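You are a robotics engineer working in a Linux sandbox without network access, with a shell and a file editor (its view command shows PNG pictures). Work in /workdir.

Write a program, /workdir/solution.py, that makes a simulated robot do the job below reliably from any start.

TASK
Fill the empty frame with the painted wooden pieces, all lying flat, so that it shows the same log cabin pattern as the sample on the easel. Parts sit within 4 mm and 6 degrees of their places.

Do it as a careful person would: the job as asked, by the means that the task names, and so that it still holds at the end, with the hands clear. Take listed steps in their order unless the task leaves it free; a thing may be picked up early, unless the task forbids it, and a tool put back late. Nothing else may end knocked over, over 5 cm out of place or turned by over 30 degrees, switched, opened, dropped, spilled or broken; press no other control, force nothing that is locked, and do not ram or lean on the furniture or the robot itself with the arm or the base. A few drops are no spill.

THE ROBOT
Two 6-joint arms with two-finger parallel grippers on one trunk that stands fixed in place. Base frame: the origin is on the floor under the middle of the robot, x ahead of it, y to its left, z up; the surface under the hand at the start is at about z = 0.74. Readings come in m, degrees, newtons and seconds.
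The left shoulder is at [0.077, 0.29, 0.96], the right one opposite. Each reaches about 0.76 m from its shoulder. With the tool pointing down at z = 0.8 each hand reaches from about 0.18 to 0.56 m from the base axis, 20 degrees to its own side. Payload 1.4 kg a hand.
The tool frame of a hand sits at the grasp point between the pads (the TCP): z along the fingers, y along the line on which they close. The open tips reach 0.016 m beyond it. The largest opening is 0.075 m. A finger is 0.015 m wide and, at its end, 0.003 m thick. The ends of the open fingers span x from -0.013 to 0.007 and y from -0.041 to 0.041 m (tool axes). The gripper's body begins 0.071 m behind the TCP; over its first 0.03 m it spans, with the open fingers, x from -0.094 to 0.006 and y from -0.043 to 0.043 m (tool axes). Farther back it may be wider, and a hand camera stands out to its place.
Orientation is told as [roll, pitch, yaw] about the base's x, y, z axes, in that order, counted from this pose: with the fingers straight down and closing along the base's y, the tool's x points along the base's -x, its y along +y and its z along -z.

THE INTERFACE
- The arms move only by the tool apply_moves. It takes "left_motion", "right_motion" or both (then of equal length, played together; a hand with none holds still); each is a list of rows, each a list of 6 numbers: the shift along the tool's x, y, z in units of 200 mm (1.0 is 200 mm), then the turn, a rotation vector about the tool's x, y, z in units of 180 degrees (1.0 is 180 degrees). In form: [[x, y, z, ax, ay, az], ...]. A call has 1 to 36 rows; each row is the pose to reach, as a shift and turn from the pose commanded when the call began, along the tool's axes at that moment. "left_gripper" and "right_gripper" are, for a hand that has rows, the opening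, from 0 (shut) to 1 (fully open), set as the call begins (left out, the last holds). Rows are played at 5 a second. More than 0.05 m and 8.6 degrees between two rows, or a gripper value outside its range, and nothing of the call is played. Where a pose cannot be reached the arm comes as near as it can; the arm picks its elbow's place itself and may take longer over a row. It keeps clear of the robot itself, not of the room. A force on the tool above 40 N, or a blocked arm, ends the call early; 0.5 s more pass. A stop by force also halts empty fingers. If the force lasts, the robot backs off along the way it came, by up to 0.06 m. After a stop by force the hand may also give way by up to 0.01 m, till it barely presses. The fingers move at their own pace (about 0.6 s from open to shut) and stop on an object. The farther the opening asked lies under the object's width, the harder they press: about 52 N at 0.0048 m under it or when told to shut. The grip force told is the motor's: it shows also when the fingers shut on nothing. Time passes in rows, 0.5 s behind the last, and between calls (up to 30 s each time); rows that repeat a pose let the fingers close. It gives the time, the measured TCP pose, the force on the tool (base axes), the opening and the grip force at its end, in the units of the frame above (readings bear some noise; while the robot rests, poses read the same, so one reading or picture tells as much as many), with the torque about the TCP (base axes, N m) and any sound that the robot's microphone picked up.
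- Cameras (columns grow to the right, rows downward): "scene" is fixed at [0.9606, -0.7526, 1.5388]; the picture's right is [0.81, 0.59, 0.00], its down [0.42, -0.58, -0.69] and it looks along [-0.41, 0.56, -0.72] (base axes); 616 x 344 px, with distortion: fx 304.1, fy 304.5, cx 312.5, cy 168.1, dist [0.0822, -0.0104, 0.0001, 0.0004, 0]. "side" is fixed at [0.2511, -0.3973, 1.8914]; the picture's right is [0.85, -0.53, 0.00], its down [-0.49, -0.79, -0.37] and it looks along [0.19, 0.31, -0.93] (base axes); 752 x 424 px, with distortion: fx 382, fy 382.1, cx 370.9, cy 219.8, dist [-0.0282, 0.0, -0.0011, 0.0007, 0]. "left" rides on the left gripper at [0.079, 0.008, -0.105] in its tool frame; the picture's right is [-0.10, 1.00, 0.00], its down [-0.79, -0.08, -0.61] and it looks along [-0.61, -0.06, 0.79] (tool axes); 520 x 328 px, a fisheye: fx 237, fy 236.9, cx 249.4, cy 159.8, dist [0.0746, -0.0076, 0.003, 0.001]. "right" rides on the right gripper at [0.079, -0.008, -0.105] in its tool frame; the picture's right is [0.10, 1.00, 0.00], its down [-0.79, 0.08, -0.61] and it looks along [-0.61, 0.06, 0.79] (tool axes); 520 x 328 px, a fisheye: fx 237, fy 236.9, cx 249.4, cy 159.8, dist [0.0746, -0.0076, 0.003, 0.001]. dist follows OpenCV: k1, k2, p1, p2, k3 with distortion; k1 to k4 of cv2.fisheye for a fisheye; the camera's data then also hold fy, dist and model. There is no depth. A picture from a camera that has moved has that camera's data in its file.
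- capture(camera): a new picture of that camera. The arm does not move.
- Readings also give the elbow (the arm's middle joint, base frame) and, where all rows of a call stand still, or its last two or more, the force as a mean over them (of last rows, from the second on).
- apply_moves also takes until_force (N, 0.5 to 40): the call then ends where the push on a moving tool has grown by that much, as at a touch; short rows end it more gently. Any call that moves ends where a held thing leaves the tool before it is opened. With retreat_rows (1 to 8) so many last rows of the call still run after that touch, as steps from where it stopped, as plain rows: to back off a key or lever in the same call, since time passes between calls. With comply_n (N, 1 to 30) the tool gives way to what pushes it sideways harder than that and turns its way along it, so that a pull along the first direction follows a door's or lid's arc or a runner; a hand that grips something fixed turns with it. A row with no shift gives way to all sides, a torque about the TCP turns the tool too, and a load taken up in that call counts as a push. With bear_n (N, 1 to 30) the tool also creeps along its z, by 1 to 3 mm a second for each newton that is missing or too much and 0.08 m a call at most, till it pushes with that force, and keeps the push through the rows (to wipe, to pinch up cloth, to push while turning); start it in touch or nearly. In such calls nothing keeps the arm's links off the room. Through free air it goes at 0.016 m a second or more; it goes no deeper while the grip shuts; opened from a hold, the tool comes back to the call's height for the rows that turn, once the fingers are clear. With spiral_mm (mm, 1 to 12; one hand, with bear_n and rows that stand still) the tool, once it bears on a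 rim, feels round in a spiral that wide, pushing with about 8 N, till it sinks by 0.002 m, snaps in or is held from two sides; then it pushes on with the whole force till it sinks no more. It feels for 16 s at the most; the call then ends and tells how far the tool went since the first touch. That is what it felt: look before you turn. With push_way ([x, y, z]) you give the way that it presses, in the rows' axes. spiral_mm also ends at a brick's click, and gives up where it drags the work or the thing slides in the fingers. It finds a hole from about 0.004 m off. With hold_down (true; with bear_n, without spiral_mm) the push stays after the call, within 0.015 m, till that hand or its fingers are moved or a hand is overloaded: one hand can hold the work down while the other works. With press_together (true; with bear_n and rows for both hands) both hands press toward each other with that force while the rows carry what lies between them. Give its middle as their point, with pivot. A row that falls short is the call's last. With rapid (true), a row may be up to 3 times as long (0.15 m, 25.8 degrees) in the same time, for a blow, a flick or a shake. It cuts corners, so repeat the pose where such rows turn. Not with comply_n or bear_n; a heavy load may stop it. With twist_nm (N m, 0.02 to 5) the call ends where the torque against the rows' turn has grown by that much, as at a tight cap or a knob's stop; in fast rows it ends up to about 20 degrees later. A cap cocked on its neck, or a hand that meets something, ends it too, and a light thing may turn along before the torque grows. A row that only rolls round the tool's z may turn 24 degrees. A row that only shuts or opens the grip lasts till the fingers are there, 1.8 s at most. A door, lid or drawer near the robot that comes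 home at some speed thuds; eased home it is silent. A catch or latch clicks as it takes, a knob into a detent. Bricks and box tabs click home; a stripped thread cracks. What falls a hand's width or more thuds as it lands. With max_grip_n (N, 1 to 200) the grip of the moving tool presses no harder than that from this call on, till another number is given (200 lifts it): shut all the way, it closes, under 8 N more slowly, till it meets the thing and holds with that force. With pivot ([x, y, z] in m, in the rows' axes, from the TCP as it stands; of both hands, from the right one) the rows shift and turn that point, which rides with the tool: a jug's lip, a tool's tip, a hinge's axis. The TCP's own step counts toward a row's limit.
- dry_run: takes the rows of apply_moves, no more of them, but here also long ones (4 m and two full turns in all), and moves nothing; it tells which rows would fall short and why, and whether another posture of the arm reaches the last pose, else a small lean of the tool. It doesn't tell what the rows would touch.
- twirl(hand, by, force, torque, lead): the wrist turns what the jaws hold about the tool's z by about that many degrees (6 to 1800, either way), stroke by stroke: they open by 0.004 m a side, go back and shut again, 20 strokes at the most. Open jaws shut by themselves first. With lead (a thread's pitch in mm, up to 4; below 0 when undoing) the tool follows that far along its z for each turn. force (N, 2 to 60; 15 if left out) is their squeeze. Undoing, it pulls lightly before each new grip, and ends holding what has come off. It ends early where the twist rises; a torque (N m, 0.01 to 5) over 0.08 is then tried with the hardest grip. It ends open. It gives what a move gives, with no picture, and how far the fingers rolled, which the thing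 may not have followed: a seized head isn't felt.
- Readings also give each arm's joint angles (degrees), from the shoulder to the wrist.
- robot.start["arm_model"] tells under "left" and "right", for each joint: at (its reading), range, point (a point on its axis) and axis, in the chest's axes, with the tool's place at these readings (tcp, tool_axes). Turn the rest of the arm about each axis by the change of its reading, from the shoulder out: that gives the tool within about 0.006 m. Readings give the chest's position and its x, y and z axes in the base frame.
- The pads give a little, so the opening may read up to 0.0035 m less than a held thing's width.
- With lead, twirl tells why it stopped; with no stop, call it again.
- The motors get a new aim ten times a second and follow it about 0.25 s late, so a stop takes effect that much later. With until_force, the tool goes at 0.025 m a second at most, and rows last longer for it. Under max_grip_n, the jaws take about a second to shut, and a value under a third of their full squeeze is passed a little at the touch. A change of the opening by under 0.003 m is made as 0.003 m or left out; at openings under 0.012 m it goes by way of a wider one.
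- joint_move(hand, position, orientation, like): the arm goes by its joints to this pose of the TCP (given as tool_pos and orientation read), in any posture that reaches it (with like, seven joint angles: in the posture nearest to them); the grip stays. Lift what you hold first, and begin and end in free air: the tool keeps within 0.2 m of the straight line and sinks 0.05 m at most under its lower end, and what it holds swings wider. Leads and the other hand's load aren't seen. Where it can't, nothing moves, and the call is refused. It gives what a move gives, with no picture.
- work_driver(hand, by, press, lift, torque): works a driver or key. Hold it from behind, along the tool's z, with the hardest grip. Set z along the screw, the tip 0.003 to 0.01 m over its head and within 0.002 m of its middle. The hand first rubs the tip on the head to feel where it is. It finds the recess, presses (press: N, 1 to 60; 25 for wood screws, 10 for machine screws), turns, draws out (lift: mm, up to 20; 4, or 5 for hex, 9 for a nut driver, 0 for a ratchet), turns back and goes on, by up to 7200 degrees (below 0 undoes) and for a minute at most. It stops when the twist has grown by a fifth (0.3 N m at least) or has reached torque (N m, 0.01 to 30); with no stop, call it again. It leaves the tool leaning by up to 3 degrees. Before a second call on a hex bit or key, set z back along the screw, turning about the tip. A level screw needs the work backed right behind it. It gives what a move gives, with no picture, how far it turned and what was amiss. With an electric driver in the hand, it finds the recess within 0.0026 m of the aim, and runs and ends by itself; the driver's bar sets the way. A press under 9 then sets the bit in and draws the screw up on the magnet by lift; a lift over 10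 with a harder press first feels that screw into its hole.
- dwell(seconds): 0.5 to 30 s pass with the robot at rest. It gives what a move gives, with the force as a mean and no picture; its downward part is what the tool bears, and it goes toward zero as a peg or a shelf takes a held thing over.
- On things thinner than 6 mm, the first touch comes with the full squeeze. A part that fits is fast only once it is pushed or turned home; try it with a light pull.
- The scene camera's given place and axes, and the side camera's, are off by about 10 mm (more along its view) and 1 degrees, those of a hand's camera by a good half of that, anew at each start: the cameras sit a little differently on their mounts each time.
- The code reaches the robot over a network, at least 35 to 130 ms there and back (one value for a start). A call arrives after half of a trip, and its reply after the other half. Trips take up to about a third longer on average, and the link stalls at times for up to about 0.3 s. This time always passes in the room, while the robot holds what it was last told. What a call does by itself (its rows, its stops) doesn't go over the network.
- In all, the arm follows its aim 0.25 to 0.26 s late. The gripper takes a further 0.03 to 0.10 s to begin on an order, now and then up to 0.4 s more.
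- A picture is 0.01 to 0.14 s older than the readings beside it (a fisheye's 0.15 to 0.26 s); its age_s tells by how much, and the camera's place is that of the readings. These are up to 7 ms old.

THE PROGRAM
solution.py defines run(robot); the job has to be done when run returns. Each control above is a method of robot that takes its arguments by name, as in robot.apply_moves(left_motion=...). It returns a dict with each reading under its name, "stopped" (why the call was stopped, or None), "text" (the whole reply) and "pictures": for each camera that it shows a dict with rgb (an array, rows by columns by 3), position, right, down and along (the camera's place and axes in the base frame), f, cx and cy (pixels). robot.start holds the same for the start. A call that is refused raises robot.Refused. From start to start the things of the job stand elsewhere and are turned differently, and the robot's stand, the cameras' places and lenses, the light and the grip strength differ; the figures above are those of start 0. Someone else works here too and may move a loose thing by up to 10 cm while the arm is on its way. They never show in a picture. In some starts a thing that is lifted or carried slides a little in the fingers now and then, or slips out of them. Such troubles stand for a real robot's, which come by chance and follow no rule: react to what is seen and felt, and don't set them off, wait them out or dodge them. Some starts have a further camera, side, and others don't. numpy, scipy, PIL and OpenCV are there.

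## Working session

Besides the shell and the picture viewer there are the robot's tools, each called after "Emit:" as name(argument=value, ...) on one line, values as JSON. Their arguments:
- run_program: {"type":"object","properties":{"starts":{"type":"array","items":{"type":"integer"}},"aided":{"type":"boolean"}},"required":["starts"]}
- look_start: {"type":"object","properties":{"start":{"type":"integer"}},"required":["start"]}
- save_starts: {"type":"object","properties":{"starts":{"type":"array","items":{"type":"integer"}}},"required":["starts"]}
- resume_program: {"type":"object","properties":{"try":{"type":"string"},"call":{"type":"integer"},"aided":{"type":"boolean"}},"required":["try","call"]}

Start 0 reads:
time_s: 0.0
left_tool_pos: [0.3073, 0.1282, 1.0078]
left_orientation: [-0.5, 0.1, -0.2]
left_contact_force: [0.2, 0.3, 0.4]
left_moment: [0.05, 0.01, 0.01]
left_gripper_width: 0.0749
left_grip_force: 0.1
left_joint angles: [30.3, 14.8, 0.0, 81.5, 83.5, 89.5, 30.2]
left_elbow: [0.135, 0.256, 1.2148]
right_tool_pos: [0.2561, -0.471, 0.9917]
right_orientation: [-0.6, 0.3, -0.1]
right_contact_force: [0.3, 0.4, 0.0]
right_moment: [0.02, 0.03, -0.02]
right_gripper_width: 0.0749
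right_grip_force: 0.1
right_joint angles: [-35.1, 4.9, 0.0, 96.9, 78.1, 90.6, -35.0]
right_elbow: [0.0949, -0.3241, 1.2229]
chest position: [0.0001, -0.0, 0.96]
chest axes: [[1.0, -0.0002, 0.0], [0.0002, 1.0, 0.0], [0.0, 0.0, 1.0]]
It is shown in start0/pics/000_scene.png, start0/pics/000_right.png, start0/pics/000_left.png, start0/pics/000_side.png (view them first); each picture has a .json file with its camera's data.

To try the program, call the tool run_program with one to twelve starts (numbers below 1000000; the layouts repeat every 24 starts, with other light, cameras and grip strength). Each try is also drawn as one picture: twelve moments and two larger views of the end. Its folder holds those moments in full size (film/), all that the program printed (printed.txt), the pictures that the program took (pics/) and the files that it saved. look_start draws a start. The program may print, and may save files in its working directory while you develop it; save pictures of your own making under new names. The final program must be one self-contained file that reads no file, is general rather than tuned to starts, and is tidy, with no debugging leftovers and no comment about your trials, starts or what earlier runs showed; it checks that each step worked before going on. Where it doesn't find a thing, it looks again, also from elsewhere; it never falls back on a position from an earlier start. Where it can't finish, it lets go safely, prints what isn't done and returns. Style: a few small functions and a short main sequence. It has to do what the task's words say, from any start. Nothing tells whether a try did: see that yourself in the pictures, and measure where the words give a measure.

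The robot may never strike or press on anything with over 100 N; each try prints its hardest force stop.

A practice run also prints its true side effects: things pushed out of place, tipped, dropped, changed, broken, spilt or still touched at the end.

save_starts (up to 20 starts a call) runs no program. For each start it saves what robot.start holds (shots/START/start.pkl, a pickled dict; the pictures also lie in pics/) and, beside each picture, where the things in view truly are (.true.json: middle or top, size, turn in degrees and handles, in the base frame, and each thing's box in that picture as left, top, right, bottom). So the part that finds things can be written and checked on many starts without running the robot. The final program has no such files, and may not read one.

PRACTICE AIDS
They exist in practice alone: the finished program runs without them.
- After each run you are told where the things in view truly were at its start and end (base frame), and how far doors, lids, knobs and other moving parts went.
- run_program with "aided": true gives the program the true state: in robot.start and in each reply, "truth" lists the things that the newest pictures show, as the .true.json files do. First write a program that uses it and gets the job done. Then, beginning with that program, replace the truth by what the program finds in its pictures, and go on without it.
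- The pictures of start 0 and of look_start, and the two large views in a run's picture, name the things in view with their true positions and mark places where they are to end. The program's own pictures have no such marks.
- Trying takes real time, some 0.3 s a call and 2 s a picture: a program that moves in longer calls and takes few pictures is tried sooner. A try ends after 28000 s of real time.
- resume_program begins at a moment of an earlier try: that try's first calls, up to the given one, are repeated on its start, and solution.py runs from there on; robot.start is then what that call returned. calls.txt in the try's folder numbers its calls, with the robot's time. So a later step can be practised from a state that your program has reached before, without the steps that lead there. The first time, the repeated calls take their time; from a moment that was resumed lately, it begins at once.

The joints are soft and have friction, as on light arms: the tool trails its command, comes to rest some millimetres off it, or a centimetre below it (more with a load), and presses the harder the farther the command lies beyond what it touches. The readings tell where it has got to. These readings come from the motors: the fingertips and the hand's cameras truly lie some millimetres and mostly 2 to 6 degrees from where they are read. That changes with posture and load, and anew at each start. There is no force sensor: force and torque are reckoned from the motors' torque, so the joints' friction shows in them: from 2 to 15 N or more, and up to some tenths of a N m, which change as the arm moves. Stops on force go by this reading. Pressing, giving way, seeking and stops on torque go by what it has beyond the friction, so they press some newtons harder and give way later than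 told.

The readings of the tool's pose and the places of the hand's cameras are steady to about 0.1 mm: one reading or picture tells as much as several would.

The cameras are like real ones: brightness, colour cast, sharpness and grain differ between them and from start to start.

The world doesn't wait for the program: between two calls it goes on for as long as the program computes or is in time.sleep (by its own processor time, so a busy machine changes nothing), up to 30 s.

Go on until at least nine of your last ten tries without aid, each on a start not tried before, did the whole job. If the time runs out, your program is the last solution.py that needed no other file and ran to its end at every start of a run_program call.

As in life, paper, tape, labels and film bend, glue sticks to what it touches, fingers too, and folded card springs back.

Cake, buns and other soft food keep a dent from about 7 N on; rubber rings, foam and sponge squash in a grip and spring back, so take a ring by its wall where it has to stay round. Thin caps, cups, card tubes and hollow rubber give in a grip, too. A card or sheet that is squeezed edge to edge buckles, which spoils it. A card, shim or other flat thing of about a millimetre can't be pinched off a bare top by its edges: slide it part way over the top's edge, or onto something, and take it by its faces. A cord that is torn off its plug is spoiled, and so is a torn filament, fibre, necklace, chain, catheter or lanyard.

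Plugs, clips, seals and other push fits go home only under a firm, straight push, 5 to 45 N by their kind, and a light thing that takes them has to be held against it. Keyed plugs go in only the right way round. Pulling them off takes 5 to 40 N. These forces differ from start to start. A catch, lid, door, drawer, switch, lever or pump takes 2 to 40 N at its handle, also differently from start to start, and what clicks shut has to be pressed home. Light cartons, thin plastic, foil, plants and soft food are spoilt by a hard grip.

```bash
cd /workdir; ls -laR . | head -50; cat start0/pics/*.json; nproc; free -g; python3 -c "import cv2, numpy, scipy; print(cv2.__version__, numpy.__version__, scipy.__version__)"; pip list 2>/dev/null
```

```text
.:
total 16
drwxr-xr-x  4 agent agent 4096 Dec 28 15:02 .
drwxr-xr-x 22 root  root  4096 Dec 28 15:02 ..
drwxr-xr-x  2 agent agent 4096 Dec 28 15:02 pics
drwxr-xr-x  3 agent agent 4096 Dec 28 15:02 start0

./pics:
total 8
drwxr-xr-x 2 agent agent 4096 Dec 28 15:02 .
drwxr-xr-x 4 agent agent 4096 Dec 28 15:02 ..

./start0:
total 12
drwxr-xr-x 3 agent agent 4096 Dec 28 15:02 .
drwxr-xr-x 4 agent agent 4096 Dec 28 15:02 ..
drwxr-xr-x 2 agent agent 4096 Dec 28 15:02 pics

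./start0/pics:
total 1468
drwxr-xr-x 2 agent agent   4096 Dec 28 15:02 .
drwxr-xr-x 3 agent agent   4096 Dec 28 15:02 ..
-rw-r--r-- 1 agent agent    273 Jan  1  1970 000_left.json
-rw-r--r-- 1 agent agent 283130 Jan  1  1970 000_left.png
-rw-r--r-- 1 agent agent    273 Jan  1  1970 000_right.json
-rw-r--r-- 1 agent agent 292345 Jan  1  1970 000_right.png
-rw-r--r-- 1 agent agent    276 Jan  1  1970 000_scene.json
-rw-r--r-- 1 agent agent 381085 Jan  1  1970 000_scene.png
-rw-r--r-- 1 agent agent    275 Jan  1  1970 000_side.json
-rw-r--r-- 1 agent agent 510497 Jan  1  1970 000_side.png
{"position": [0.228, 0.1373, 1.1139], "right": [0.1018, 0.9948, -0.0092], "down": [0.7872, -0.0749, 0.6121], "along": [0.6083, -0.0696, -0.7907], "f": 237.0, "cx": 249.4, "cy": 159.8, "fy": 236.9, "dist": [0.0746, -0.0076, 0.003, 0.001], "model": "fisheye", "age_s": 0.219}{"position": [0.1771, -0.478, 1.0965], "right": [-0.0941, 0.9955, -0.0106], "down": [0.7899, 0.0811, 0.6079], "along": [0.6061, 0.0489, -0.7939], "f": 237.0, "cx": 249.4, "cy": 159.8, "fy": 236.9, "dist": [0.0746, -0.0076, 0.003, 0.001], "model": "fisheye", "age_s": 0.232}{"position": [0.9606, -0.7526, 1.5388], "right": [0.8076, 0.5898, 0.0], "down": [0.4248, -0.5817, -0.6937], "along": [-0.4091, 0.5602, -0.7203], "f": 304.1, "cx": 312.5, "cy": 168.1, "fy": 304.5, "dist": [0.0822, -0.0104, 0.0001, 0.0004, 0], "model": "radial", "age_s": 0.117}{"position": [0.2511, -0.3973, 1.8914], "right": [0.8478, -0.5303, 0.0], "down": [-0.4933, -0.7885, -0.3673], "along": [0.1948, 0.3114, -0.9301], "f": 382.0, "cx": 370.9, "cy": 219.8, "fy": 382.1, "dist": [-0.0282, 0.0, -0.0011, 0.0007, 0], "model": "radial", "age_s": 0.068}2
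               total        used        free      shared  buff/cache   available
Mem:               3           0           3           0           0           3
Swap:              0           0           0
4.12.0 2.3.5 1.16.1
```

View /workdir/start0/pics/000_scene.png

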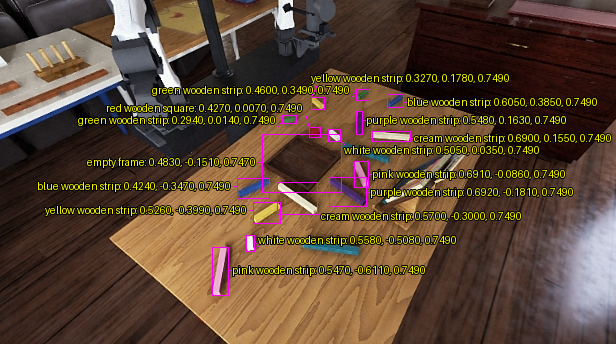

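View /workdir/start0/pics/000_side.png

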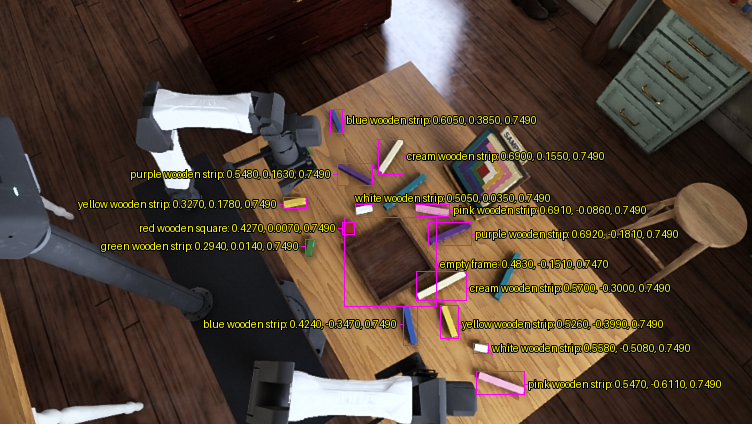

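View /workdir/start0/pics/000_left.png

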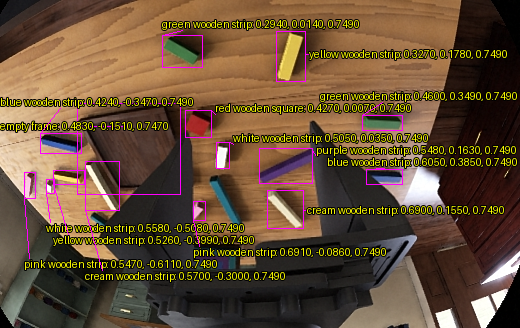

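View /workdir/start0/pics/000_right.png

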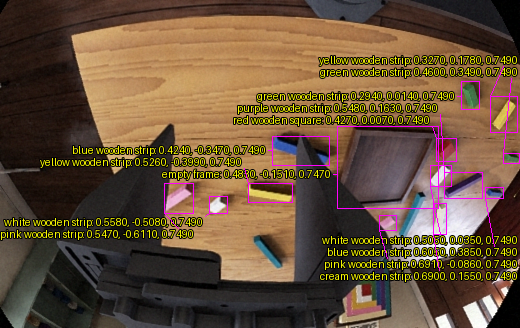

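Emit:
save_starts(starts=[0,1,2,3,4,5,6,7,8,9,10,11])

```text
shots/0: start.pkl, pics/000_scene.true.json, pics/000_right.true.json, pics/000_left.true.json, pics/000_side.true.json
shots/1: start.pkl, pics/000_scene.true.json, pics/000_right.true.json, pics/000_left.true.json, pics/000_side.true.json
shots/2: start.pkl, pics/000_scene.true.json, pics/000_right.true.json, pics/000_left.true.json, pics/000_side.true.json
shots/3: start.pkl, pics/000_scene.true.json, pics/000_right.true.json, pics/000_left.true.json, pics/000_side.true.json
shots/4: start.pkl, pics/000_scene.true.json, pics/000_right.true.json, pics/000_left.true.json, pics/000_side.true.json
shots/5: start.pkl, pics/000_scene.true.json, pics/000_right.true.json, pics/000_left.true.json, pics/000_side.true.json
shots/6: start.pkl, pics/000_scene.true.json, pics/000_right.true.json, pics/000_left.true.json, pics/000_side.true.json
shots/7: start.pkl, pics/000_scene.true.json, pics/000_right.true.json, pics/000_left.true.json, pics/000_side.true.json
shots/8: start.pkl, pics/000_scene.true.json, pics/000_right.true.json, pics/000_left.true.json, pics/000_side.true.json
shots/9: start.pkl, pics/000_scene.true.json, pics/000_right.true.json, pics/000_left.true.json, pics/000_side.true.json
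shots/10: start.pkl, pics/000_scene.true.json, pics/000_right.true.json, pics/000_left.true.json, pics/000_side.true.json
shots/11: start.pkl, pics/000_scene.true.json, pics/000_right.true.json, pics/000_left.true.json, pics/000_side.true.json
```

Emit:
save_starts(starts=[12,13,14,15,16,17,18,19,20,21,22,23])

```text
shots/12: start.pkl, pics/000_scene.true.json, pics/000_right.true.json, pics/000_left.true.json, pics/000_side.true.json
shots/13: start.pkl, pics/000_scene.true.json, pics/000_right.true.json, pics/000_left.true.json, pics/000_side.true.json
shots/14: start.pkl, pics/000_scene.true.json, pics/000_right.true.json, pics/000_left.true.json, pics/000_side.true.json
shots/15: start.pkl, pics/000_scene.true.json, pics/000_right.true.json, pics/000_left.true.json, pics/000_side.true.json
shots/16: start.pkl, pics/000_scene.true.json, pics/000_right.true.json, pics/000_left.true.json, pics/000_side.true.json
shots/17: start.pkl, pics/000_scene.true.json, pics/000_right.true.json, pics/000_left.true.json, pics/000_side.true.json
shots/18: start.pkl, pics/000_scene.true.json, pics/000_right.true.json, pics/000_left.true.json, pics/000_side.true.json
shots/19: start.pkl, pics/000_scene.true.json, pics/000_right.true.json, pics/000_left.true.json, pics/000_side.true.json
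shots/20: start.pkl, pics/000_scene.true.json, pics/000_right.true.json, pics/000_left.true.json, pics/000_side.true.json
shots/21: start.pkl, pics/000_scene.true.json, pics/000_right.true.json, pics/000_left.true.json, pics/000_side.true.json
shots/22: start.pkl, pics/000_scene.true.json, pics/000_right.true.json, pics/000_left.true.json, pics/000_side.true.json
shots/23: start.pkl, pics/000_scene.true.json, pics/000_right.true.json, pics/000_left.true.json, pics/000_side.true.json
```

```bash
cd /workdir; ls shots/0 shots/0/pics; cat shots/0/pics/000_side.true.json; echo; python3 -c "
import pickle
s=pickle.load(open('shots/0/start.pkl','rb'))
for k,v in s.items():
    if k=='pictures':
        for c,p in v.items(): print(c,{kk:(vv if kk!='rgb' else vv.shape) for kk,vv in p.items()})
    else: print(k,repr(v))
"
```

```text
shots/0:
pics
start.pkl

shots/0/pics:
000_left.json
000_left.png
000_left.true.json
000_right.json
000_right.png
000_right.true.json
000_scene.json
000_scene.png
000_scene.true.json
000_side.json
000_side.png
000_side.true.json
{"time_s": 0.0, "things": [{"name": "empty frame", "centre": [0.483, -0.151, 0.747], "size": [0.206, 0.206, 0.014], "yaw": 179.0, "tilt": 0, "foot_top_z": [0.74, 0.754], "box": [344, 217, 436, 306]}, {"name": "red wooden square", "centre": [0.427, 0.007, 0.749], "size": [0.036, 0.036, 0.018], "yaw": -127.0, "tilt": 0, "foot_top_z": [0.74, 0.758], "box": [342, 222, 354, 234]}, {"name": "white wooden strip", "centre": [0.558, -0.508, 0.749], "size": [0.036, 0.018, 0.018], "yaw": -44.0, "tilt": 0, "foot_top_z": [0.74, 0.758], "box": [473, 343, 488, 353]}, {"name": "white wooden strip", "centre": [0.505, 0.035, 0.749], "size": [0.054, 0.018, 0.018], "yaw": -19.0, "tilt": 0, "foot_top_z": [0.74, 0.758], "box": [355, 204, 373, 215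]}, {"name": "green wooden strip", "centre": [0.294, 0.014, 0.749], "size": [0.054, 0.018, 0.018], "yaw": 48.0, "tilt": 0, "foot_top_z": [0.74, 0.758], "box": [305, 239, 315, 257]}, {"name": "green wooden strip", "centre": [0.46, 0.349, 0.749], "size": [0.072, 0.018, 0.018], "yaw": -97.0, "tilt": 0, "foot_top_z": [0.74, 0.758]}, {"name": "yellow wooden strip", "centre": [0.327, 0.178, 0.749], "size": [0.072, 0.018, 0.018], "yaw": -20.0, "tilt": 0, "foot_top_z": [0.74, 0.758], "box": [283, 197, 306, 208]}, {"name": "yellow wooden strip", "centre": [0.526, -0.399, 0.749], "size": [0.09, 0.018, 0.018], "yaw": -106.0, "tilt": 0, "foot_top_z": [0.74, 0.758], "box": [440, 305, 458, 338]}, {"name": "blue wooden strip", "centre": [0.605, 0.385, 0.749], "size": [0.09, 0.018, 0.018], "yaw": 80.0, "tilt": 0, "foot_top_z": [0.74, 0.758], "box": [330, 109, 342, 133]}, {"name": "blue wooden strip", "centre": [0.424, -0.347, 0.749], "size": [0.108, 0.018, 0.018], "yaw": 69.0, "tilt": 0, "foot_top_z": [0.74, 0.758], "box": [403, 306, 417, 345]}, {"name": "pink wooden strip", "centre": [0.691, -0.086, 0.749], "size": [0.108, 0.018, 0.018], "yaw": -43.0, "tilt": 0, "foot_top_z": [0.74, 0.758], "box": [415, 204, 449, 216]}, {"name": "pink wooden strip", "centre": [0.547, -0.611, 0.749], "size": [0.126, 0.018, 0.018], "yaw": 128.0, "tilt": 0, "foot_top_z": [0.74, 0.758], "box": [476, 371, 524, 394]}, {"name": "purple wooden strip", "centre": [0.548, 0.163, 0.749], "size": [0.126, 0.018, 0.018], "yaw": 116.0, "tilt": 0, "foot_top_z": [0.74, 0.758], "box": [337, 163, 372, 185]}, {"name": "purple wooden strip", "centre": [0.692, -0.181, 0.749], "size": [0.144, 0.018, 0.018], "yaw": -9.0, "tilt": 0, "foot_top_z": [0.74, 0.758], "box": [428, 222, 471, 245]}, {"name": "cream wooden strip", "centre":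 [0.69, 0.155, 0.749], "size": [0.144, 0.018, 0.018], "yaw": -153.0, "tilt": 0, "foot_top_z": [0.74, 0.758], "box": [378, 139, 403, 174]}, {"name": "cream wooden strip", "centre": [0.57, -0.3, 0.749], "size": [0.162, 0.018, 0.018], "yaw": -6.0, "tilt": 0, "foot_top_z": [0.74, 0.758], "box": [416, 271, 466, 300]}]}
stopped None
text 'time_s: 0.0\nleft_tool_pos: [0.3073, 0.1282, 1.0078]\nleft_orientation: [-0.5, 0.1, -0.2]\nleft_contact_force: [0.2, 0.3, 0.4]\nleft_moment: [0.05, 0.01, 0.01]\nleft_gripper_width: 0.0749\nleft_grip_force: 0.1\nleft_joint angles: [30.3, 14.8, 0.0, 81.5, 83.5, 89.5, 30.2]\nleft_elbow: [0.135, 0.256, 1.2148]\nright_tool_pos: [0.2561, -0.471, 0.9917]\nright_orientation: [-0.6, 0.3, -0.1]\nright_contact_force: [0.3, 0.4, 0.0]\nright_moment: [0.02, 0.03, -0.02]\nright_gripper_width: 0.0749\nright_grip_force: 0.1\nright_joint angles: [-35.1, 4.9, 0.0, 96.9, 78.1, 90.6, -35.0]\nright_elbow: [0.0949, -0.3241, 1.2229]\nchest position: [0.0001, -0.0, 0.96]\nchest axes: [[1.0, -0.0002, 0.0], [0.0002, 1.0, 0.0], [0.0, 0.0, 1.0]]'
time_s 0.0
left_tool_pos [0.3073, 0.1282, 1.0078]
left_orientation [-0.5, 0.1, -0.2]
left_contact_force [0.2, 0.3, 0.4]
left_moment [0.05, 0.01, 0.01]
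left_gripper_width 0.0749
left_grip_force 0.1
left_joint angles [30.3, 14.8, 0.0, 81.5, 83.5, 89.5, 30.2]
left_elbow [0.135, 0.256, 1.2148]
right_tool_pos [0.2561, -0.471, 0.9917]
right_orientation [-0.6, 0.3, -0.1]
right_contact_force [0.3, 0.4, 0.0]
right_moment [0.02, 0.03, -0.02]
right_gripper_width 0.0749
right_grip_force 0.1
right_joint angles [-35.1, 4.9, 0.0, 96.9, 78.1, 90.6, -35.0]
right_elbow [0.0949, -0.3241, 1.2229]
chest position [0.0001, -0.0, 0.96]
chest axes [[1.0, -0.0002, 0.0], [0.0002, 1.0, 0.0], [0.0, 0.0, 1.0]]
scene {'position': array([ 0.9606, -0.7526,  1.5388]), 'right': array([0.8076, 0.5898, 0.    ]), 'down': array([ 0.4248, -0.5817, -0.6937]), 'along': array([-0.4091,  0.5602, -0.7203]), 'f': 304.1, 'cx': 312.5, 'cy': 168.1, 'fy': 304.5, 'dist': array([ 0.0822, -0.0104,  0.0001,  0.0004,  0.    ]), 'model': 'radial', 'age_s': 0.117, 'rgb': (344, 616, 3)}
right {'position': array([ 0.1771, -0.478 ,  1.0965]), 'right': array([-0.0941,  0.9955, -0.0106]), 'down': array([0.7899, 0.0811, 0.6079]), 'along': array([ 0.6061,  0.0489, -0.7939]), 'f': 237.0, 'cx': 249.4, 'cy': 159.8, 'fy': 236.9, 'dist': array([ 0.0746, -0.0076,  0.003 ,  0.001 ]), 'model': 'fisheye', 'age_s': 0.232, 'rgb': (328, 520, 3)}
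left {'position': array([0.228 , 0.1373, 1.1139]), 'right': array([ 0.1018,  0.9948, -0.0092]), 'down': array([ 0.7872, -0.0749,  0.6121]), 'along': array([ 0.6083, -0.0696, -0.7907]), 'f': 237.0, 'cx': 249.4, 'cy': 159.8, 'fy': 236.9, 'dist': array([ 0.0746, -0.0076,  0.003 ,  0.001 ]), 'model': 'fisheye', 'age_s': 0.219, 'rgb': (328, 520, 3)}
side {'position': array([ 0.2511, -0.3973,  1.8914]), 'right': array([ 0.8478, -0.5303,  0.    ]), 'down': array([-0.4933, -0.7885, -0.3673]), 'along': array([ 0.1948,  0.3114, -0.9301]), 'f': 382.0, 'cx': 370.9, 'cy': 219.8, 'fy': 382.1, 'dist': array([-0.0282,  0.    , -0.0011,  0.0007,  0.    ]), 'model': 'radial', 'age_s': 0.068, 'rgb': (424, 752, 3)}
arm_model {'left': {'at': [30.32, 14.76, 0.0, 81.53, 83.52, 89.55, 30.15], 'range': [[-148.0, 173.0], [-88.0, 118.0], [0.0, 0.0], [2.0, 175.0], [-88.0, 88.0], [2.0, 178.0], [-118.0, 118.0]], 'point': [[0.06, 0.3, -0.0409], [0.0773, 0.2899, 0.0], [0.0773, 0.2899, 0.0], [0.1353, 0.2559, 0.2553], [0.3512, 0.1297, 0.2881], [0.3855, 0.1096, 0.2143], [0.3514, 0.1293, 0.1788]], 'axis': [[0.0, 0.0, -1.0], [0.5049, 0.8632, 0.0], [0.0, 0.0, 0.0], [0.5049, 0.8632, 0.0], [0.5049, 0.8632, 0.0], [0.8632, -0.5049, 0.0034], [0.0011, 0.0085, 1.0]], 'slides': [False, False, False, False, False, False, False], 'tcp': [0.3072, 0.1283, 0.0479], 'tool_axes': [[-1.0, 0.003, 0.001], [0.003, 1.0, -0.0085], [-0.0011, -0.0085, -1.0]]}, 'right': {'at': [-35.1, 4.87, 0.0, 96.9, 78.11, 90.65, -34.97], 'range': [[-148.0, 173.0], [-88.0, 118.0], [0.0, 0.0], [2.0, 175.0], [-88.0, 88.0], [2.0, 178.0], [-118.0, 118.0]], 'point': [[0.06, -0.3, -0.0409], [0.0764, -0.3115, 0.0], [0.0764, -0.3115, 0.0], [0.0947, -0.3244, 0.263], [0.301, -0.4693, 0.2718], [0.3334, -0.4922, 0.1979], [0.3009, -0.4698, 0.1625]], 'axis': [[0.0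, 0.0, 1.0], [0.5751, 0.8181, 0.0], [0.0, 0.0, 0.0], [0.5751, 0.8181, 0.0], [0.5751, 0.8181, 0.0], [-0.8181, 0.5751, -0.002], [-0.0049, -0.0104, -0.9999]], 'slides': [False, False, False, False, False, False, False], 'tcp': [0.2563, -0.4711, 0.0317], 'tool_axes': [[-1.0, 0.0024, 0.0049], [0.0023, 0.9999, -0.0104], [-0.0049, -0.0104, -0.9999]]}}
```

```bash
cd /workdir; cat > lib_truth.py <<'E'
import json,pickle,glob,numpy as np
def load(s):
    st=pickle.load(open(f'/workdir/shots/{s}/start.pkl','rb'))
    things={}
    for f in glob.glob(f'/workdir/shots/{s}/pics/*.true.json'):
        for t in json.load(open(f))['things']:
            things[(t['name'],tuple(t['centre']))]=t
    return st,list(things.values())
E
python3 -c "
from lib_truth import *
for s in range(24):
    st,th=load(s)
    print('==',s,list(st['pictures']),[p['rgb'].shape for p in st['pictures'].values()],st['left_tool_pos'],st['right_tool_pos'],st['chest position'])
    for t in th: print('   ',t['name'],t['centre'],t['size'],t['yaw'],t['tilt'], {k:v for k,v in t.items() if k not in ('name','centre','size','yaw','tilt','foot_top_z','box')})
" > all_truth.txt; head -150 all_truth.txt; grep == all_truth.txt; grep frame all_truth.txt
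```

```text
== 0 ['scene', 'right', 'left', 'side'] [(344, 616, 3), (328, 520, 3), (328, 520, 3), (424, 752, 3)] [0.3073, 0.1282, 1.0078] [0.2561, -0.471, 0.9917] [0.0001, -0.0, 0.96]
    empty frame [0.483, -0.151, 0.747] [0.206, 0.206, 0.014] 179.0 0 {}
    red wooden square [0.427, 0.007, 0.749] [0.036, 0.036, 0.018] -127.0 0 {}
    white wooden strip [0.558, -0.508, 0.749] [0.036, 0.018, 0.018] -44.0 0 {}
    white wooden strip [0.505, 0.035, 0.749] [0.054, 0.018, 0.018] -19.0 0 {}
    green wooden strip [0.294, 0.014, 0.749] [0.054, 0.018, 0.018] 48.0 0 {}
    green wooden strip [0.46, 0.349, 0.749] [0.072, 0.018, 0.018] -97.0 0 {}
    yellow wooden strip [0.327, 0.178, 0.749] [0.072, 0.018, 0.018] -20.0 0 {}
    yellow wooden strip [0.526, -0.399, 0.749] [0.09, 0.018, 0.018] -106.0 0 {}
    blue wooden strip [0.605, 0.385, 0.749] [0.09, 0.018, 0.018] 80.0 0 {}
    blue wooden strip [0.424, -0.347, 0.749] [0.108, 0.018, 0.018] 69.0 0 {}
    pink wooden strip [0.691, -0.086, 0.749] [0.108, 0.018, 0.018] -43.0 0 {}
    pink wooden strip [0.547, -0.611, 0.749] [0.126, 0.018, 0.018] 128.0 0 {}
    purple wooden strip [0.548, 0.163, 0.749] [0.126, 0.018, 0.018] 116.0 0 {}
    purple wooden strip [0.692, -0.181, 0.749] [0.144, 0.018, 0.018] -9.0 0 {}
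    cream wooden strip [0.69, 0.155, 0.749] [0.144, 0.018, 0.018] -153.0 0 {}
    cream wooden strip [0.57, -0.3, 0.749] [0.162, 0.018, 0.018] -6.0 0 {}
== 1 ['scene', 'right', 'left', 'side'] [(344, 616, 3), (328, 520, 3), (328, 520, 3), (424, 752, 3)] [0.2811, 0.4381, 1.0042] [0.2432, -0.486, 1.0148] [-0.0001, 0.0001, 0.9599]
    empty frame [0.569, -0.139, 0.747] [0.206, 0.206, 0.014] 11.0 0 {}
    red wooden square [0.31, 0.06, 0.749] [0.036, 0.036, 0.018] -125.0 0 {}
    white wooden strip [0.322, -0.182, 0.749] [0.036, 0.018, 0.018] -141.0 0 {}
    white wooden strip [0.566, 0.069, 0.749] [0.054, 0.018, 0.018] -141.0 0 {}
    green wooden strip [0.313, 0.2, 0.749] [0.054, 0.018, 0.018] -22.0 0 {}
    green wooden strip [0.499, 0.038, 0.749] [0.072, 0.018, 0.018] -98.0 0 {}
    yellow wooden strip [0.372, 0.119, 0.749] [0.072, 0.018, 0.018] -83.0 0 {}
    yellow wooden strip [0.449, -0.612, 0.749] [0.09, 0.018, 0.018] -85.0 0 {}
    blue wooden strip [0.375, -0.052, 0.749] [0.09, 0.018, 0.018] -119.0 0 {}
    blue wooden strip [0.665, -0.357, 0.749] [0.108, 0.018, 0.018] 155.0 0 {}
    pink wooden strip [0.33, -0.3, 0.749] [0.108, 0.018, 0.018] -69.0 0 {}
    pink wooden strip [0.323, -0.503, 0.749] [0.126, 0.018, 0.018] 113.0 0 {}
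    purple wooden strip [0.507, 0.351, 0.749] [0.126, 0.018, 0.018] -57.0 0 {}
    purple wooden strip [0.476, -0.434, 0.749] [0.144, 0.018, 0.018] 0.0 0 {}
    cream wooden strip [0.506, 0.193, 0.749] [0.144, 0.018, 0.018] 138.0 0 {}
    cream wooden strip [0.464, -0.334, 0.749] [0.162, 0.018, 0.018] 35.0 0 {}
== 2 ['scene', 'right', 'left', 'side'] [(344, 616, 3), (328, 520, 3), (328, 520, 3), (424, 752, 3)] [0.2683, 0.2887, 1.0299] [0.2723, -0.0318, 0.9546] [-0.0001, -0.0001, 0.9598]
    empty frame [0.529, 0.042, 0.747] [0.206, 0.206, 0.014] -88.0 0 {}
    red wooden square [0.707, 0.439, 0.749] [0.036, 0.036, 0.018] -52.0 0 {}
    white wooden strip [0.281, -0.157, 0.749] [0.036, 0.018, 0.018] -87.0 0 {}
    white wooden strip [0.606, 0.289, 0.749] [0.054, 0.018, 0.018] -19.0 0 {}
    green wooden strip [0.589, 0.504, 0.749] [0.054, 0.018, 0.018] -64.0 0 {}
    green wooden strip [0.615, 0.437, 0.749] [0.072, 0.018, 0.018] -8.0 0 {}
    yellow wooden strip [0.51, 0.334, 0.749] [0.072, 0.018, 0.018] -158.0 0 {}
    yellow wooden strip [0.299, -0.271, 0.749] [0.09, 0.018, 0.018] 139.0 0 {}
    blue wooden strip [0.359, 0.545, 0.749] [0.09, 0.018, 0.018] -90.0 0 {}
    blue wooden strip [0.308, -0.05, 0.749] [0.108, 0.018, 0.018] -18.0 0 {}
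    pink wooden strip [0.286, 0.074, 0.749] [0.108, 0.018, 0.018] 132.0 0 {}
    pink wooden strip [0.581, -0.418, 0.749] [0.126, 0.018, 0.018] -36.0 0 {}
    purple wooden strip [0.27, 0.31, 0.749] [0.126, 0.018, 0.018] -108.0 0 {}
    purple wooden strip [0.644, -0.231, 0.749] [0.144, 0.018, 0.018] -110.0 0 {}
    cream wooden strip [0.455, 0.45, 0.749] [0.144, 0.018, 0.018] 119.0 0 {}
    cream wooden strip [0.47, -0.162, 0.749] [0.162, 0.018, 0.018] -45.0 0 {}
== 3 ['scene', 'right', 'left', 'side'] [(344, 616, 3), (328, 520, 3), (328, 520, 3), (424, 752, 3)] [0.3311, 0.2147, 0.9784] [0.2874, -0.4285, 1.0086] [0.0001, 0.0002, 0.96]
    empty frame [0.381, -0.044, 0.747] [0.206, 0.206, 0.014] -92.0 0 {}
    red wooden square [0.671, 0.177, 0.749] [0.036, 0.036, 0.018] 91.0 0 {}
    white wooden strip [0.446, -0.353, 0.749] [0.036, 0.018, 0.018] -56.0 0 {}
    white wooden strip [0.557, -0.144, 0.749] [0.054, 0.018, 0.018] 26.0 0 {}
    green wooden strip [0.395, 0.431, 0.749] [0.054, 0.018, 0.018] -94.0 0 {}
    green wooden strip [0.488, 0.407, 0.749] [0.072, 0.018, 0.018] -27.0 0 {}
    yellow wooden strip [0.376, 0.138, 0.749] [0.072, 0.018, 0.018] 57.0 0 {}
    yellow wooden strip [0.693, -0.266, 0.749] [0.09, 0.018, 0.018] 30.0 0 {}
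    blue wooden strip [0.528, 0.321, 0.749] [0.09, 0.018, 0.018] 37.0 0 {}
    blue wooden strip [0.456, -0.262, 0.749] [0.108, 0.018, 0.018] -177.0 0 {}
    pink wooden strip [0.687, -0.178, 0.749] [0.108, 0.018, 0.018] 178.0 0 {}
    pink wooden strip [0.461, -0.521, 0.749] [0.126, 0.018, 0.018] 22.0 0 {}
    purple wooden strip [0.511, 0.213, 0.749] [0.126, 0.018, 0.018] -15.0 0 {}
    purple wooden strip [0.328, -0.27, 0.749] [0.144, 0.018, 0.018] -60.0 0 {}
    cream wooden strip [0.319, 0.253, 0.749] [0.144, 0.018, 0.018] 144.0 0 {}
    cream wooden strip [0.475, -0.2, 0.749] [0.162, 0.018, 0.018] -8.0 0 {}
== 4 ['scene', 'right', 'left', 'side'] [(344, 616, 3), (328, 520, 3), (328, 520, 3), (424, 752, 3)] [0.3572, 0.171, 0.9554] [0.3733, -0.2007, 0.9544] [0.0001, 0.0, 0.96]
    empty frame [0.498, -0.141, 0.747] [0.206, 0.206, 0.014] -88.0 0 {}
    red wooden square [0.572, 0.018, 0.749] [0.036, 0.036, 0.018] -40.0 0 {}
    white wooden strip [0.258, -0.439, 0.749] [0.036, 0.018, 0.018] 97.0 0 {}
    white wooden strip [0.567, 0.255, 0.749] [0.054, 0.018, 0.018] 77.0 0 {}
    green wooden strip [0.247, 0.014, 0.749] [0.054, 0.018, 0.018] 112.0 0 {}
    green wooden strip [0.465, 0.313, 0.749] [0.072, 0.018, 0.018] 109.0 0 {}
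    yellow wooden strip [0.415, 0.09, 0.749] [0.072, 0.018, 0.018] 90.0 0 {}
    yellow wooden strip [0.397, -0.492, 0.749] [0.09, 0.018, 0.018] -33.0 0 {}
    blue wooden strip [0.446, 0.229, 0.749] [0.09, 0.018, 0.018] -175.0 0 {}
    blue wooden strip [0.334, -0.338, 0.749] [0.108, 0.018, 0.018] 167.0 0 {}
    pink wooden strip [0.455, -0.306, 0.749] [0.108, 0.018, 0.018] -31.0 0 {}
    pink wooden strip [0.556, -0.597, 0.749] [0.126, 0.018, 0.018] -86.0 0 {}
    purple wooden strip [0.562, 0.131, 0.749] [0.126, 0.018, 0.018] -180.0 0 {}
    purple wooden strip [0.606, -0.457, 0.749] [0.144, 0.018, 0.018] 139.0 0 {}
    cream wooden strip [0.346, 0.324, 0.749] [0.144, 0.018, 0.018] -24.0 0 {}
    cream wooden strip [0.611, -0.32, 0.749] [0.162, 0.018, 0.018] 168.0 0 {}
== 5 ['scene', 'right', 'left', 'side'] [(344, 616, 3), (328, 520, 3), (328, 520, 3), (424, 752, 3)] [0.284, 0.2745, 1.0266] [0.3035, -0.391, 0.9906] [-0.0002, 0.0001, 0.9599]
    empty frame [0.409, 0.043, 0.747] [0.206, 0.206, 0.014] -176.0 0 {}
    red wooden square [0.613, 0.128, 0.749] [0.036, 0.036, 0.018] -108.0 0 {}
    white wooden strip [0.379, -0.2, 0.749] [0.036, 0.018, 0.018] -74.0 0 {}
    white wooden strip [0.64, 0.353, 0.749] [0.054, 0.018, 0.018] 76.0 0 {}
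    green wooden strip [0.562, 0.277, 0.749] [0.054, 0.018, 0.018] -144.0 0 {}
    green wooden strip [0.734, 0.381, 0.749] [0.072, 0.018, 0.018] 171.0 0 {}
    yellow wooden strip [0.401, 0.308, 0.749] [0.072, 0.018, 0.018] 55.0 0 {}
    yellow wooden strip [0.466, -0.248, 0.749] [0.09, 0.018, 0.018] 151.0 0 {}
    blue wooden strip [0.296, 0.489, 0.749] [0.09, 0.018, 0.018] -170.0 0 {}
    blue wooden strip [0.418, -0.49, 0.749] [0.108, 0.018, 0.018] -140.0 0 {}
    pink wooden strip [0.719, -0.267, 0.749] [0.108, 0.018, 0.018] -123.0 0 {}
    pink wooden strip [0.43, -0.41, 0.749] [0.126, 0.018, 0.018] 3.0 0 {}
    purple wooden strip [0.494, 0.307, 0.749] [0.126, 0.018, 0.018] -84.0 0 {}
    purple wooden strip [0.547, -0.158, 0.749] [0.144, 0.018, 0.018] -152.0 0 {}
    cream wooden strip [0.311, 0.3, 0.749] [0.144, 0.018, 0.018] 92.0 0 {}
    cream wooden strip [0.626, 0.002, 0.749] [0.162, 0.018, 0.018] 106.0 0 {}
== 6 ['scene', 'right', 'left', 'side'] [(344, 616, 3), (328, 520, 3), (328, 520, 3), (424, 752, 3)] [0.3224, 0.2308, 0.9543] [0.2858, -0.4304, 0.9524] [0.0001, -0.0, 0.9602]
    empty frame [0.544, -0.066, 0.747] [0.206, 0.206, 0.014] -90.0 0 {}
    red wooden square [0.54, 0.106, 0.749] [0.036, 0.036, 0.018] 154.0 0 {}
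    white wooden strip [0.461, -0.204, 0.749] [0.036, 0.018, 0.018] -36.0 0 {}
    white wooden strip [0.616, 0.201, 0.749] [0.054, 0.018, 0.018] -122.0 0 {}
    green wooden strip [0.406, 0.349, 0.749] [0.054, 0.018, 0.018] 174.0 0 {}
    green wooden strip [0.664, 0.341, 0.749] [0.072, 0.018, 0.018] 16.0 0 {}
    yellow wooden strip [0.424, 0.112, 0.749] [0.072, 0.018, 0.018] 140.0 0 {}
    yellow wooden strip [0.729, -0.338, 0.749] [0.09, 0.018, 0.018] 102.0 0 {}
    blue wooden strip [0.516, 0.256, 0.749] [0.09, 0.018, 0.018] -15.0 0 {}
    blue wooden strip [0.394, -0.102, 0.749] [0.108, 0.018, 0.018] 102.0 0 {}
    pink wooden strip [0.719, -0.203, 0.749] [0.108, 0.018, 0.018] 175.0 0 {}
    pink wooden strip [0.573, -0.469, 0.749] [0.126, 0.018, 0.018] 6.0 0 {}
    purple wooden strip [0.526, 0.422, 0.749] [0.126, 0.018, 0.018] 127.0 0 {}
    purple wooden strip [0.765, -0.442, 0.749] [0.144, 0.018, 0.018] 167.0 0 {}
    cream wooden strip [0.748, 0.242, 0.749] [0.144, 0.018, 0.018] -89.0 0 {}
    cream wooden strip [0.537, -0.321, 0.749] [0.162, 0.018, 0.018] 11.0 0 {}
== 7 ['scene', 'right', 'left', 'side'] [(344, 616, 3), (328, 520, 3), (328, 520, 3), (424, 752, 3)] [0.3166, 0.2336, 0.9761] [0.2924, -0.4091, 0.9856] [0.0001, -0.0002, 0.96]
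    empty frame [0.536, 0.061, 0.747] [0.206, 0.206, 0.014] -88.0 0 {}
    red wooden square [0.533, 0.313, 0.749] [0.036, 0.036, 0.018] -68.0 0 {}
    white wooden strip [0.712, -0.351, 0.749] [0.036, 0.018, 0.018] -22.0 0 {}
    white wooden strip [0.418, 0.223, 0.749] [0.054, 0.018, 0.018] -4.0 0 {}
    green wooden strip [0.445, 0.304, 0.749] [0.054, 0.018, 0.018] 5.0 0 {}
    green wooden strip [0.39, 0.396, 0.749] [0.072, 0.018, 0.018] 83.0 0 {}
    yellow wooden strip [0.29, 0.247, 0.749] [0.072, 0.018, 0.018] -60.0 0 {}
    yellow wooden strip [0.22, -0.02, 0.749] [0.09, 0.018, 0.018] -180.0 0 {}
    blue wooden strip [0.766, 0.254, 0.749] [0.09, 0.018, 0.018] -123.0 0 {}
    blue wooden strip [0.5, -0.505, 0.749] [0.108, 0.018, 0.018] 146.0 0 {}
    pink wooden strip [0.311, -0.36, 0.749] [0.108, 0.018, 0.018] -109.0 0 {}
    pink wooden strip [0.461, -0.412, 0.749] [0.126, 0.018, 0.018] 2.0 0 {}
    purple wooden strip [0.616, 0.474, 0.749] [0.126, 0.018, 0.018] -159.0 0 {}
    purple wooden strip [0.636, -0.274, 0.749] [0.144, 0.018, 0.018] 178.0 0 {}
    cream wooden strip [0.388, 0.516, 0.749] [0.144, 0.018, 0.018] -14.0 0 {}
    cream wooden strip [0.462, -0.2, 0.749] [0.162, 0.018, 0.018] 35.0 0 {}
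== 8 ['scene', 'right', 'left', 'side'] [(344, 616, 3), (328, 520, 3), (328, 520, 3), (424, 752, 3)] [0.287, 0.2702, 1.0102] [0.2981, -0.4046, 0.9505] [-0.0002, -0.0001, 0.9598]
    empty frame [0.548, 0.05, 0.747] [0.206, 0.206, 0.014] -93.0 0 {}
    red wooden square [0.503, 0.249, 0.749] [0.036, 0.036, 0.018] 76.0 0 {}
    white wooden strip [0.404, -0.154, 0.749] [0.036, 0.018, 0.018] -142.0 0 {}
    white wooden strip [0.572, 0.262, 0.749] [0.054, 0.018, 0.018] -74.0 0 {}
    green wooden strip [0.368, 0.5, 0.749] [0.054, 0.018, 0.018] 114.0 0 {}
    green wooden strip [0.561, 0.555, 0.749] [0.072, 0.018, 0.018] 153.0 0 {}
    yellow wooden strip [0.359, 0.223, 0.749] [0.072, 0.018, 0.018] -163.0 0 {}
    yellow wooden strip [0.362, -0.044, 0.749] [0.09, 0.018, 0.018] 164.0 0 {}
    blue wooden strip [0.423, 0.401, 0.749] [0.09, 0.018, 0.018] -168.0 0 {}
    blue wooden strip [0.742, -0.185, 0.749] [0.108, 0.018, 0.018] 24.0 0 {}
    pink wooden strip [0.589, -0.151, 0.749] [0.108, 0.018, 0.018] 12.0 0 {}
    pink wooden strip [0.518, -0.313, 0.749] [0.126, 0.018, 0.018] -178.0 0 {}
    purple wooden strip [0.753, 0.227, 0.749] [0.126, 0.018, 0.018] -56.0 0 {}
== 0 ['scene', 'right', 'left', 'side'] [(344, 616, 3), (328, 520, 3), (328, 520, 3), (424, 752, 3)] [0.3073, 0.1282, 1.0078] [0.2561, -0.471, 0.9917] [0.0001, -0.0, 0.96]
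== 1 ['scene', 'right', 'left', 'side'] [(344, 616, 3), (328, 520, 3), (328, 520, 3), (424, 752, 3)] [0.2811, 0.4381, 1.0042] [0.2432, -0.486, 1.0148] [-0.0001, 0.0001, 0.9599]
== 2 ['scene', 'right', 'left', 'side'] [(344, 616, 3), (328, 520, 3), (328, 520, 3), (424, 752, 3)] [0.2683, 0.2887, 1.0299] [0.2723, -0.0318, 0.9546] [-0.0001, -0.0001, 0.9598]
== 3 ['scene', 'right', 'left', 'side'] [(344, 616, 3), (328, 520, 3), (328, 520, 3), (424, 752, 3)] [0.3311, 0.2147, 0.9784] [0.2874, -0.4285, 1.0086] [0.0001, 0.0002, 0.96]
== 4 ['scene', 'right', 'left', 'side'] [(344, 616, 3), (328, 520, 3), (328, 520, 3), (424, 752, 3)] [0.3572, 0.171, 0.9554] [0.3733, -0.2007, 0.9544] [0.0001, 0.0, 0.96]
== 5 ['scene', 'right', 'left', 'side'] [(344, 616, 3), (328, 520, 3), (328, 520, 3), (424, 752, 3)] [0.284, 0.2745, 1.0266] [0.3035, -0.391, 0.9906] [-0.0002, 0.0001, 0.9599]
== 6 ['scene', 'right', 'left', 'side'] [(344, 616, 3), (328, 520, 3), (328, 520, 3), (424, 752, 3)] [0.3224, 0.2308, 0.9543] [0.2858, -0.4304, 0.9524] [0.0001, -0.0, 0.9602]
== 7 ['scene', 'right', 'left', 'side'] [(344, 616, 3), (328, 520, 3), (328, 520, 3), (424, 752, 3)] [0.3166, 0.2336, 0.9761] [0.2924, -0.4091, 0.9856] [0.0001, -0.0002, 0.96]
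== 8 ['scene', 'right', 'left', 'side'] [(344, 616, 3), (328, 520, 3), (328, 520, 3), (424, 752, 3)] [0.287, 0.2702, 1.0102] [0.2981, -0.4046, 0.9505] [-0.0002, -0.0001, 0.9598]
== 9 ['scene', 'right', 'left', 'side'] [(344, 616, 3), (328, 520, 3), (328, 520, 3), (424, 752, 3)] [0.2747, 0.1928, 1.0218] [0.2911, -0.4178, 0.9518] [0.0, 0.0, 0.96]
== 10 ['scene', 'right', 'left', 'side'] [(344, 616, 3), (328, 520, 3), (328, 520, 3), (424, 752, 3)] [0.2615, 0.5857, 0.957] [0.2977, -0.4064, 0.9528] [0.0, 0.0001, 0.9601]
== 11 ['scene', 'right', 'left', 'side'] [(344, 616, 3), (328, 520, 3), (328, 520, 3), (424, 752, 3)] [0.2721, 0.5766, 0.9555] [0.2679, -0.0269, 0.9556] [0.0001, -0.0001, 0.9601]
== 12 ['scene', 'right', 'left', 'side'] [(344, 616, 3), (328, 520, 3), (328, 520, 3), (424, 752, 3)] [0.3026, 0.1403, 1.0158] [0.3182, -0.098, 0.9548] [0.0001, -0.0001, 0.96]
== 13 ['scene', 'right', 'left', 'side'] [(344, 616, 3), (328, 520, 3), (328, 520, 3), (424, 752, 3)] [0.3149, 0.1077, 0.9552] [0.2665, -0.4624, 0.9875] [0.0002, 0.0, 0.96]
== 14 ['scene', 'right', 'left', 'side'] [(344, 616, 3), (328, 520, 3), (328, 520, 3), (424, 752, 3)] [0.2529, 0.1012, 1.0147] [0.2698, -0.4582, 0.9899] [-0.0001, 0.0002, 0.96]
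== 15 ['scene', 'right', 'left', 'side'] [(344, 616, 3), (328, 520, 3), (328, 520, 3), (424, 752, 3)] [0.274, -0.0081, 0.957] [0.1873, -0.629, 0.957] [0.0, -0.0, 0.9601]
== 16 ['scene', 'right', 'left', 'side'] [(344, 616, 3), (328, 520, 3), (328, 520, 3), (424, 752, 3)] [0.2295, 0.4966, 0.9847] [0.3168, -0.1005, 0.9544] [-0.0001, -0.0, 0.9602]
== 17 ['scene', 'right', 'left', 'side'] [(344, 616, 3), (328, 520, 3), (328, 520, 3), (424, 752, 3)] [0.3704, 0.3124, 0.9533] [0.2717, -0.041, 0.9556] [0.0002, 0.0001, 0.9599]
== 18 ['scene', 'right', 'left', 'side'] [(344, 616, 3), (328, 520, 3), (328, 520, 3), (424, 752, 3)] [0.3061, 0.1301, 0.9561] [0.3495, -0.182, 0.9552] [0.0, -0.0, 0.9599]
== 19 ['scene', 'right', 'left', 'side'] [(344, 616, 3), (328, 520, 3), (328, 520, 3), (424, 752, 3)] [0.3584, 0.1653, 0.955] [0.2796, -0.4419, 0.9523] [0.0, 0.0001, 0.9598]
== 20 ['scene', 'right', 'left', 'side'] [(344, 616, 3), (328, 520, 3), (328, 520, 3), (424, 752, 3)] [0.2645, 0.4593, 0.9547] [0.2602, -0.4659, 0.9752] [0.0001, -0.0001, 0.96]
== 21 ['scene', 'right', 'left', 'side'] [(344, 616, 3), (328, 520, 3), (328, 520, 3), (424, 752, 3)] [0.3056, 0.1332, 1.0008] [0.3267, -0.5228, 0.9565] [0.0001, -0.0, 0.96]
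== 22 ['scene', 'right', 'left', 'side'] [(344, 616, 3), (328, 520, 3), (328, 520, 3), (424, 752, 3)] [0.3091, 0.1253, 0.9927] [0.2729, -0.4503, 1.018] [-0.0, -0.0, 0.9599]
== 23 ['scene', 'right', 'left', 'side'] [(344, 616, 3), (328, 520, 3), (328, 520, 3), (424, 752, 3)] [0.2786, 0.4337, 0.9826] [0.3308, -0.2152, 0.9554] [-0.0, -0.0, 0.9597]
    empty frame [0.483, -0.151, 0.747] [0.206, 0.206, 0.014] 179.0 0 {}
    empty frame [0.569, -0.139, 0.747] [0.206, 0.206, 0.014] 11.0 0 {}
    empty frame [0.529, 0.042, 0.747] [0.206, 0.206, 0.014] -88.0 0 {}
    empty frame [0.381, -0.044, 0.747] [0.206, 0.206, 0.014] -92.0 0 {}
    empty frame [0.498, -0.141, 0.747] [0.206, 0.206, 0.014] -88.0 0 {}
    empty frame [0.409, 0.043, 0.747] [0.206, 0.206, 0.014] -176.0 0 {}
    empty frame [0.544, -0.066, 0.747] [0.206, 0.206, 0.014] -90.0 0 {}
    empty frame [0.536, 0.061, 0.747] [0.206, 0.206, 0.014] -88.0 0 {}
    empty frame [0.548, 0.05, 0.747] [0.206, 0.206, 0.014] -93.0 0 {}
    empty frame [0.55, -0.001, 0.747] [0.206, 0.206, 0.014] -91.0 0 {}
    empty frame [0.415, -0.038, 0.747] [0.206, 0.206, 0.014] 89.0 0 {}
    empty frame [0.551, 0.07, 0.747] [0.206, 0.206, 0.014] -93.0 0 {}
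    empty frame [0.51, -0.04, 0.747] [0.206, 0.206, 0.014] -86.0 0 {}
    empty frame [0.51, -0.07, 0.747] [0.206, 0.206, 0.014] -90.0 0 {}
    empty frame [0.57, -0.059, 0.747] [0.206, 0.206, 0.014] 175.0 0 {}
    empty frame [0.437, -0.395, 0.747] [0.206, 0.206, 0.014] -134.0 0 {}
    empty frame [0.548, 0.032, 0.747] [0.206, 0.206, 0.014] -91.0 0 {}
    empty frame [0.51, 0.03, 0.747] [0.206, 0.206, 0.014] -90.0 0 {}
    empty frame [0.455, -0.117, 0.747] [0.206, 0.206, 0.014] 167.0 0 {}
    empty frame [0.51, -0.07, 0.747] [0.206, 0.206, 0.014] -90.0 0 {}
    empty frame [0.594, -0.075, 0.747] [0.206, 0.206, 0.014] 94.0 0 {}
    empty frame [0.405, -0.079, 0.747] [0.206, 0.206, 0.014] -3.0 0 {}
    empty frame [0.524, -0.066, 0.747] [0.206, 0.206, 0.014] -102.0 0 {}
    empty frame [0.514, -0.147, 0.747] [0.206, 0.206, 0.014] -110.0 0 {}
```

```bash
cd /workdir; mkdir -p v; python3 -c "
from lib_truth import *
import cv2
st,th=load(0)
for c in ['scene','side','left','right']:
    im=st['pictures'][c]['rgb'][:,:,::-1]
    cv2.imwrite(f'v/{c}.png',cv2.resize(im,None,fx=2.5,fy=2.5,interpolation=cv2.INTER_CUBIC))
"
```

```text
(no output)
```

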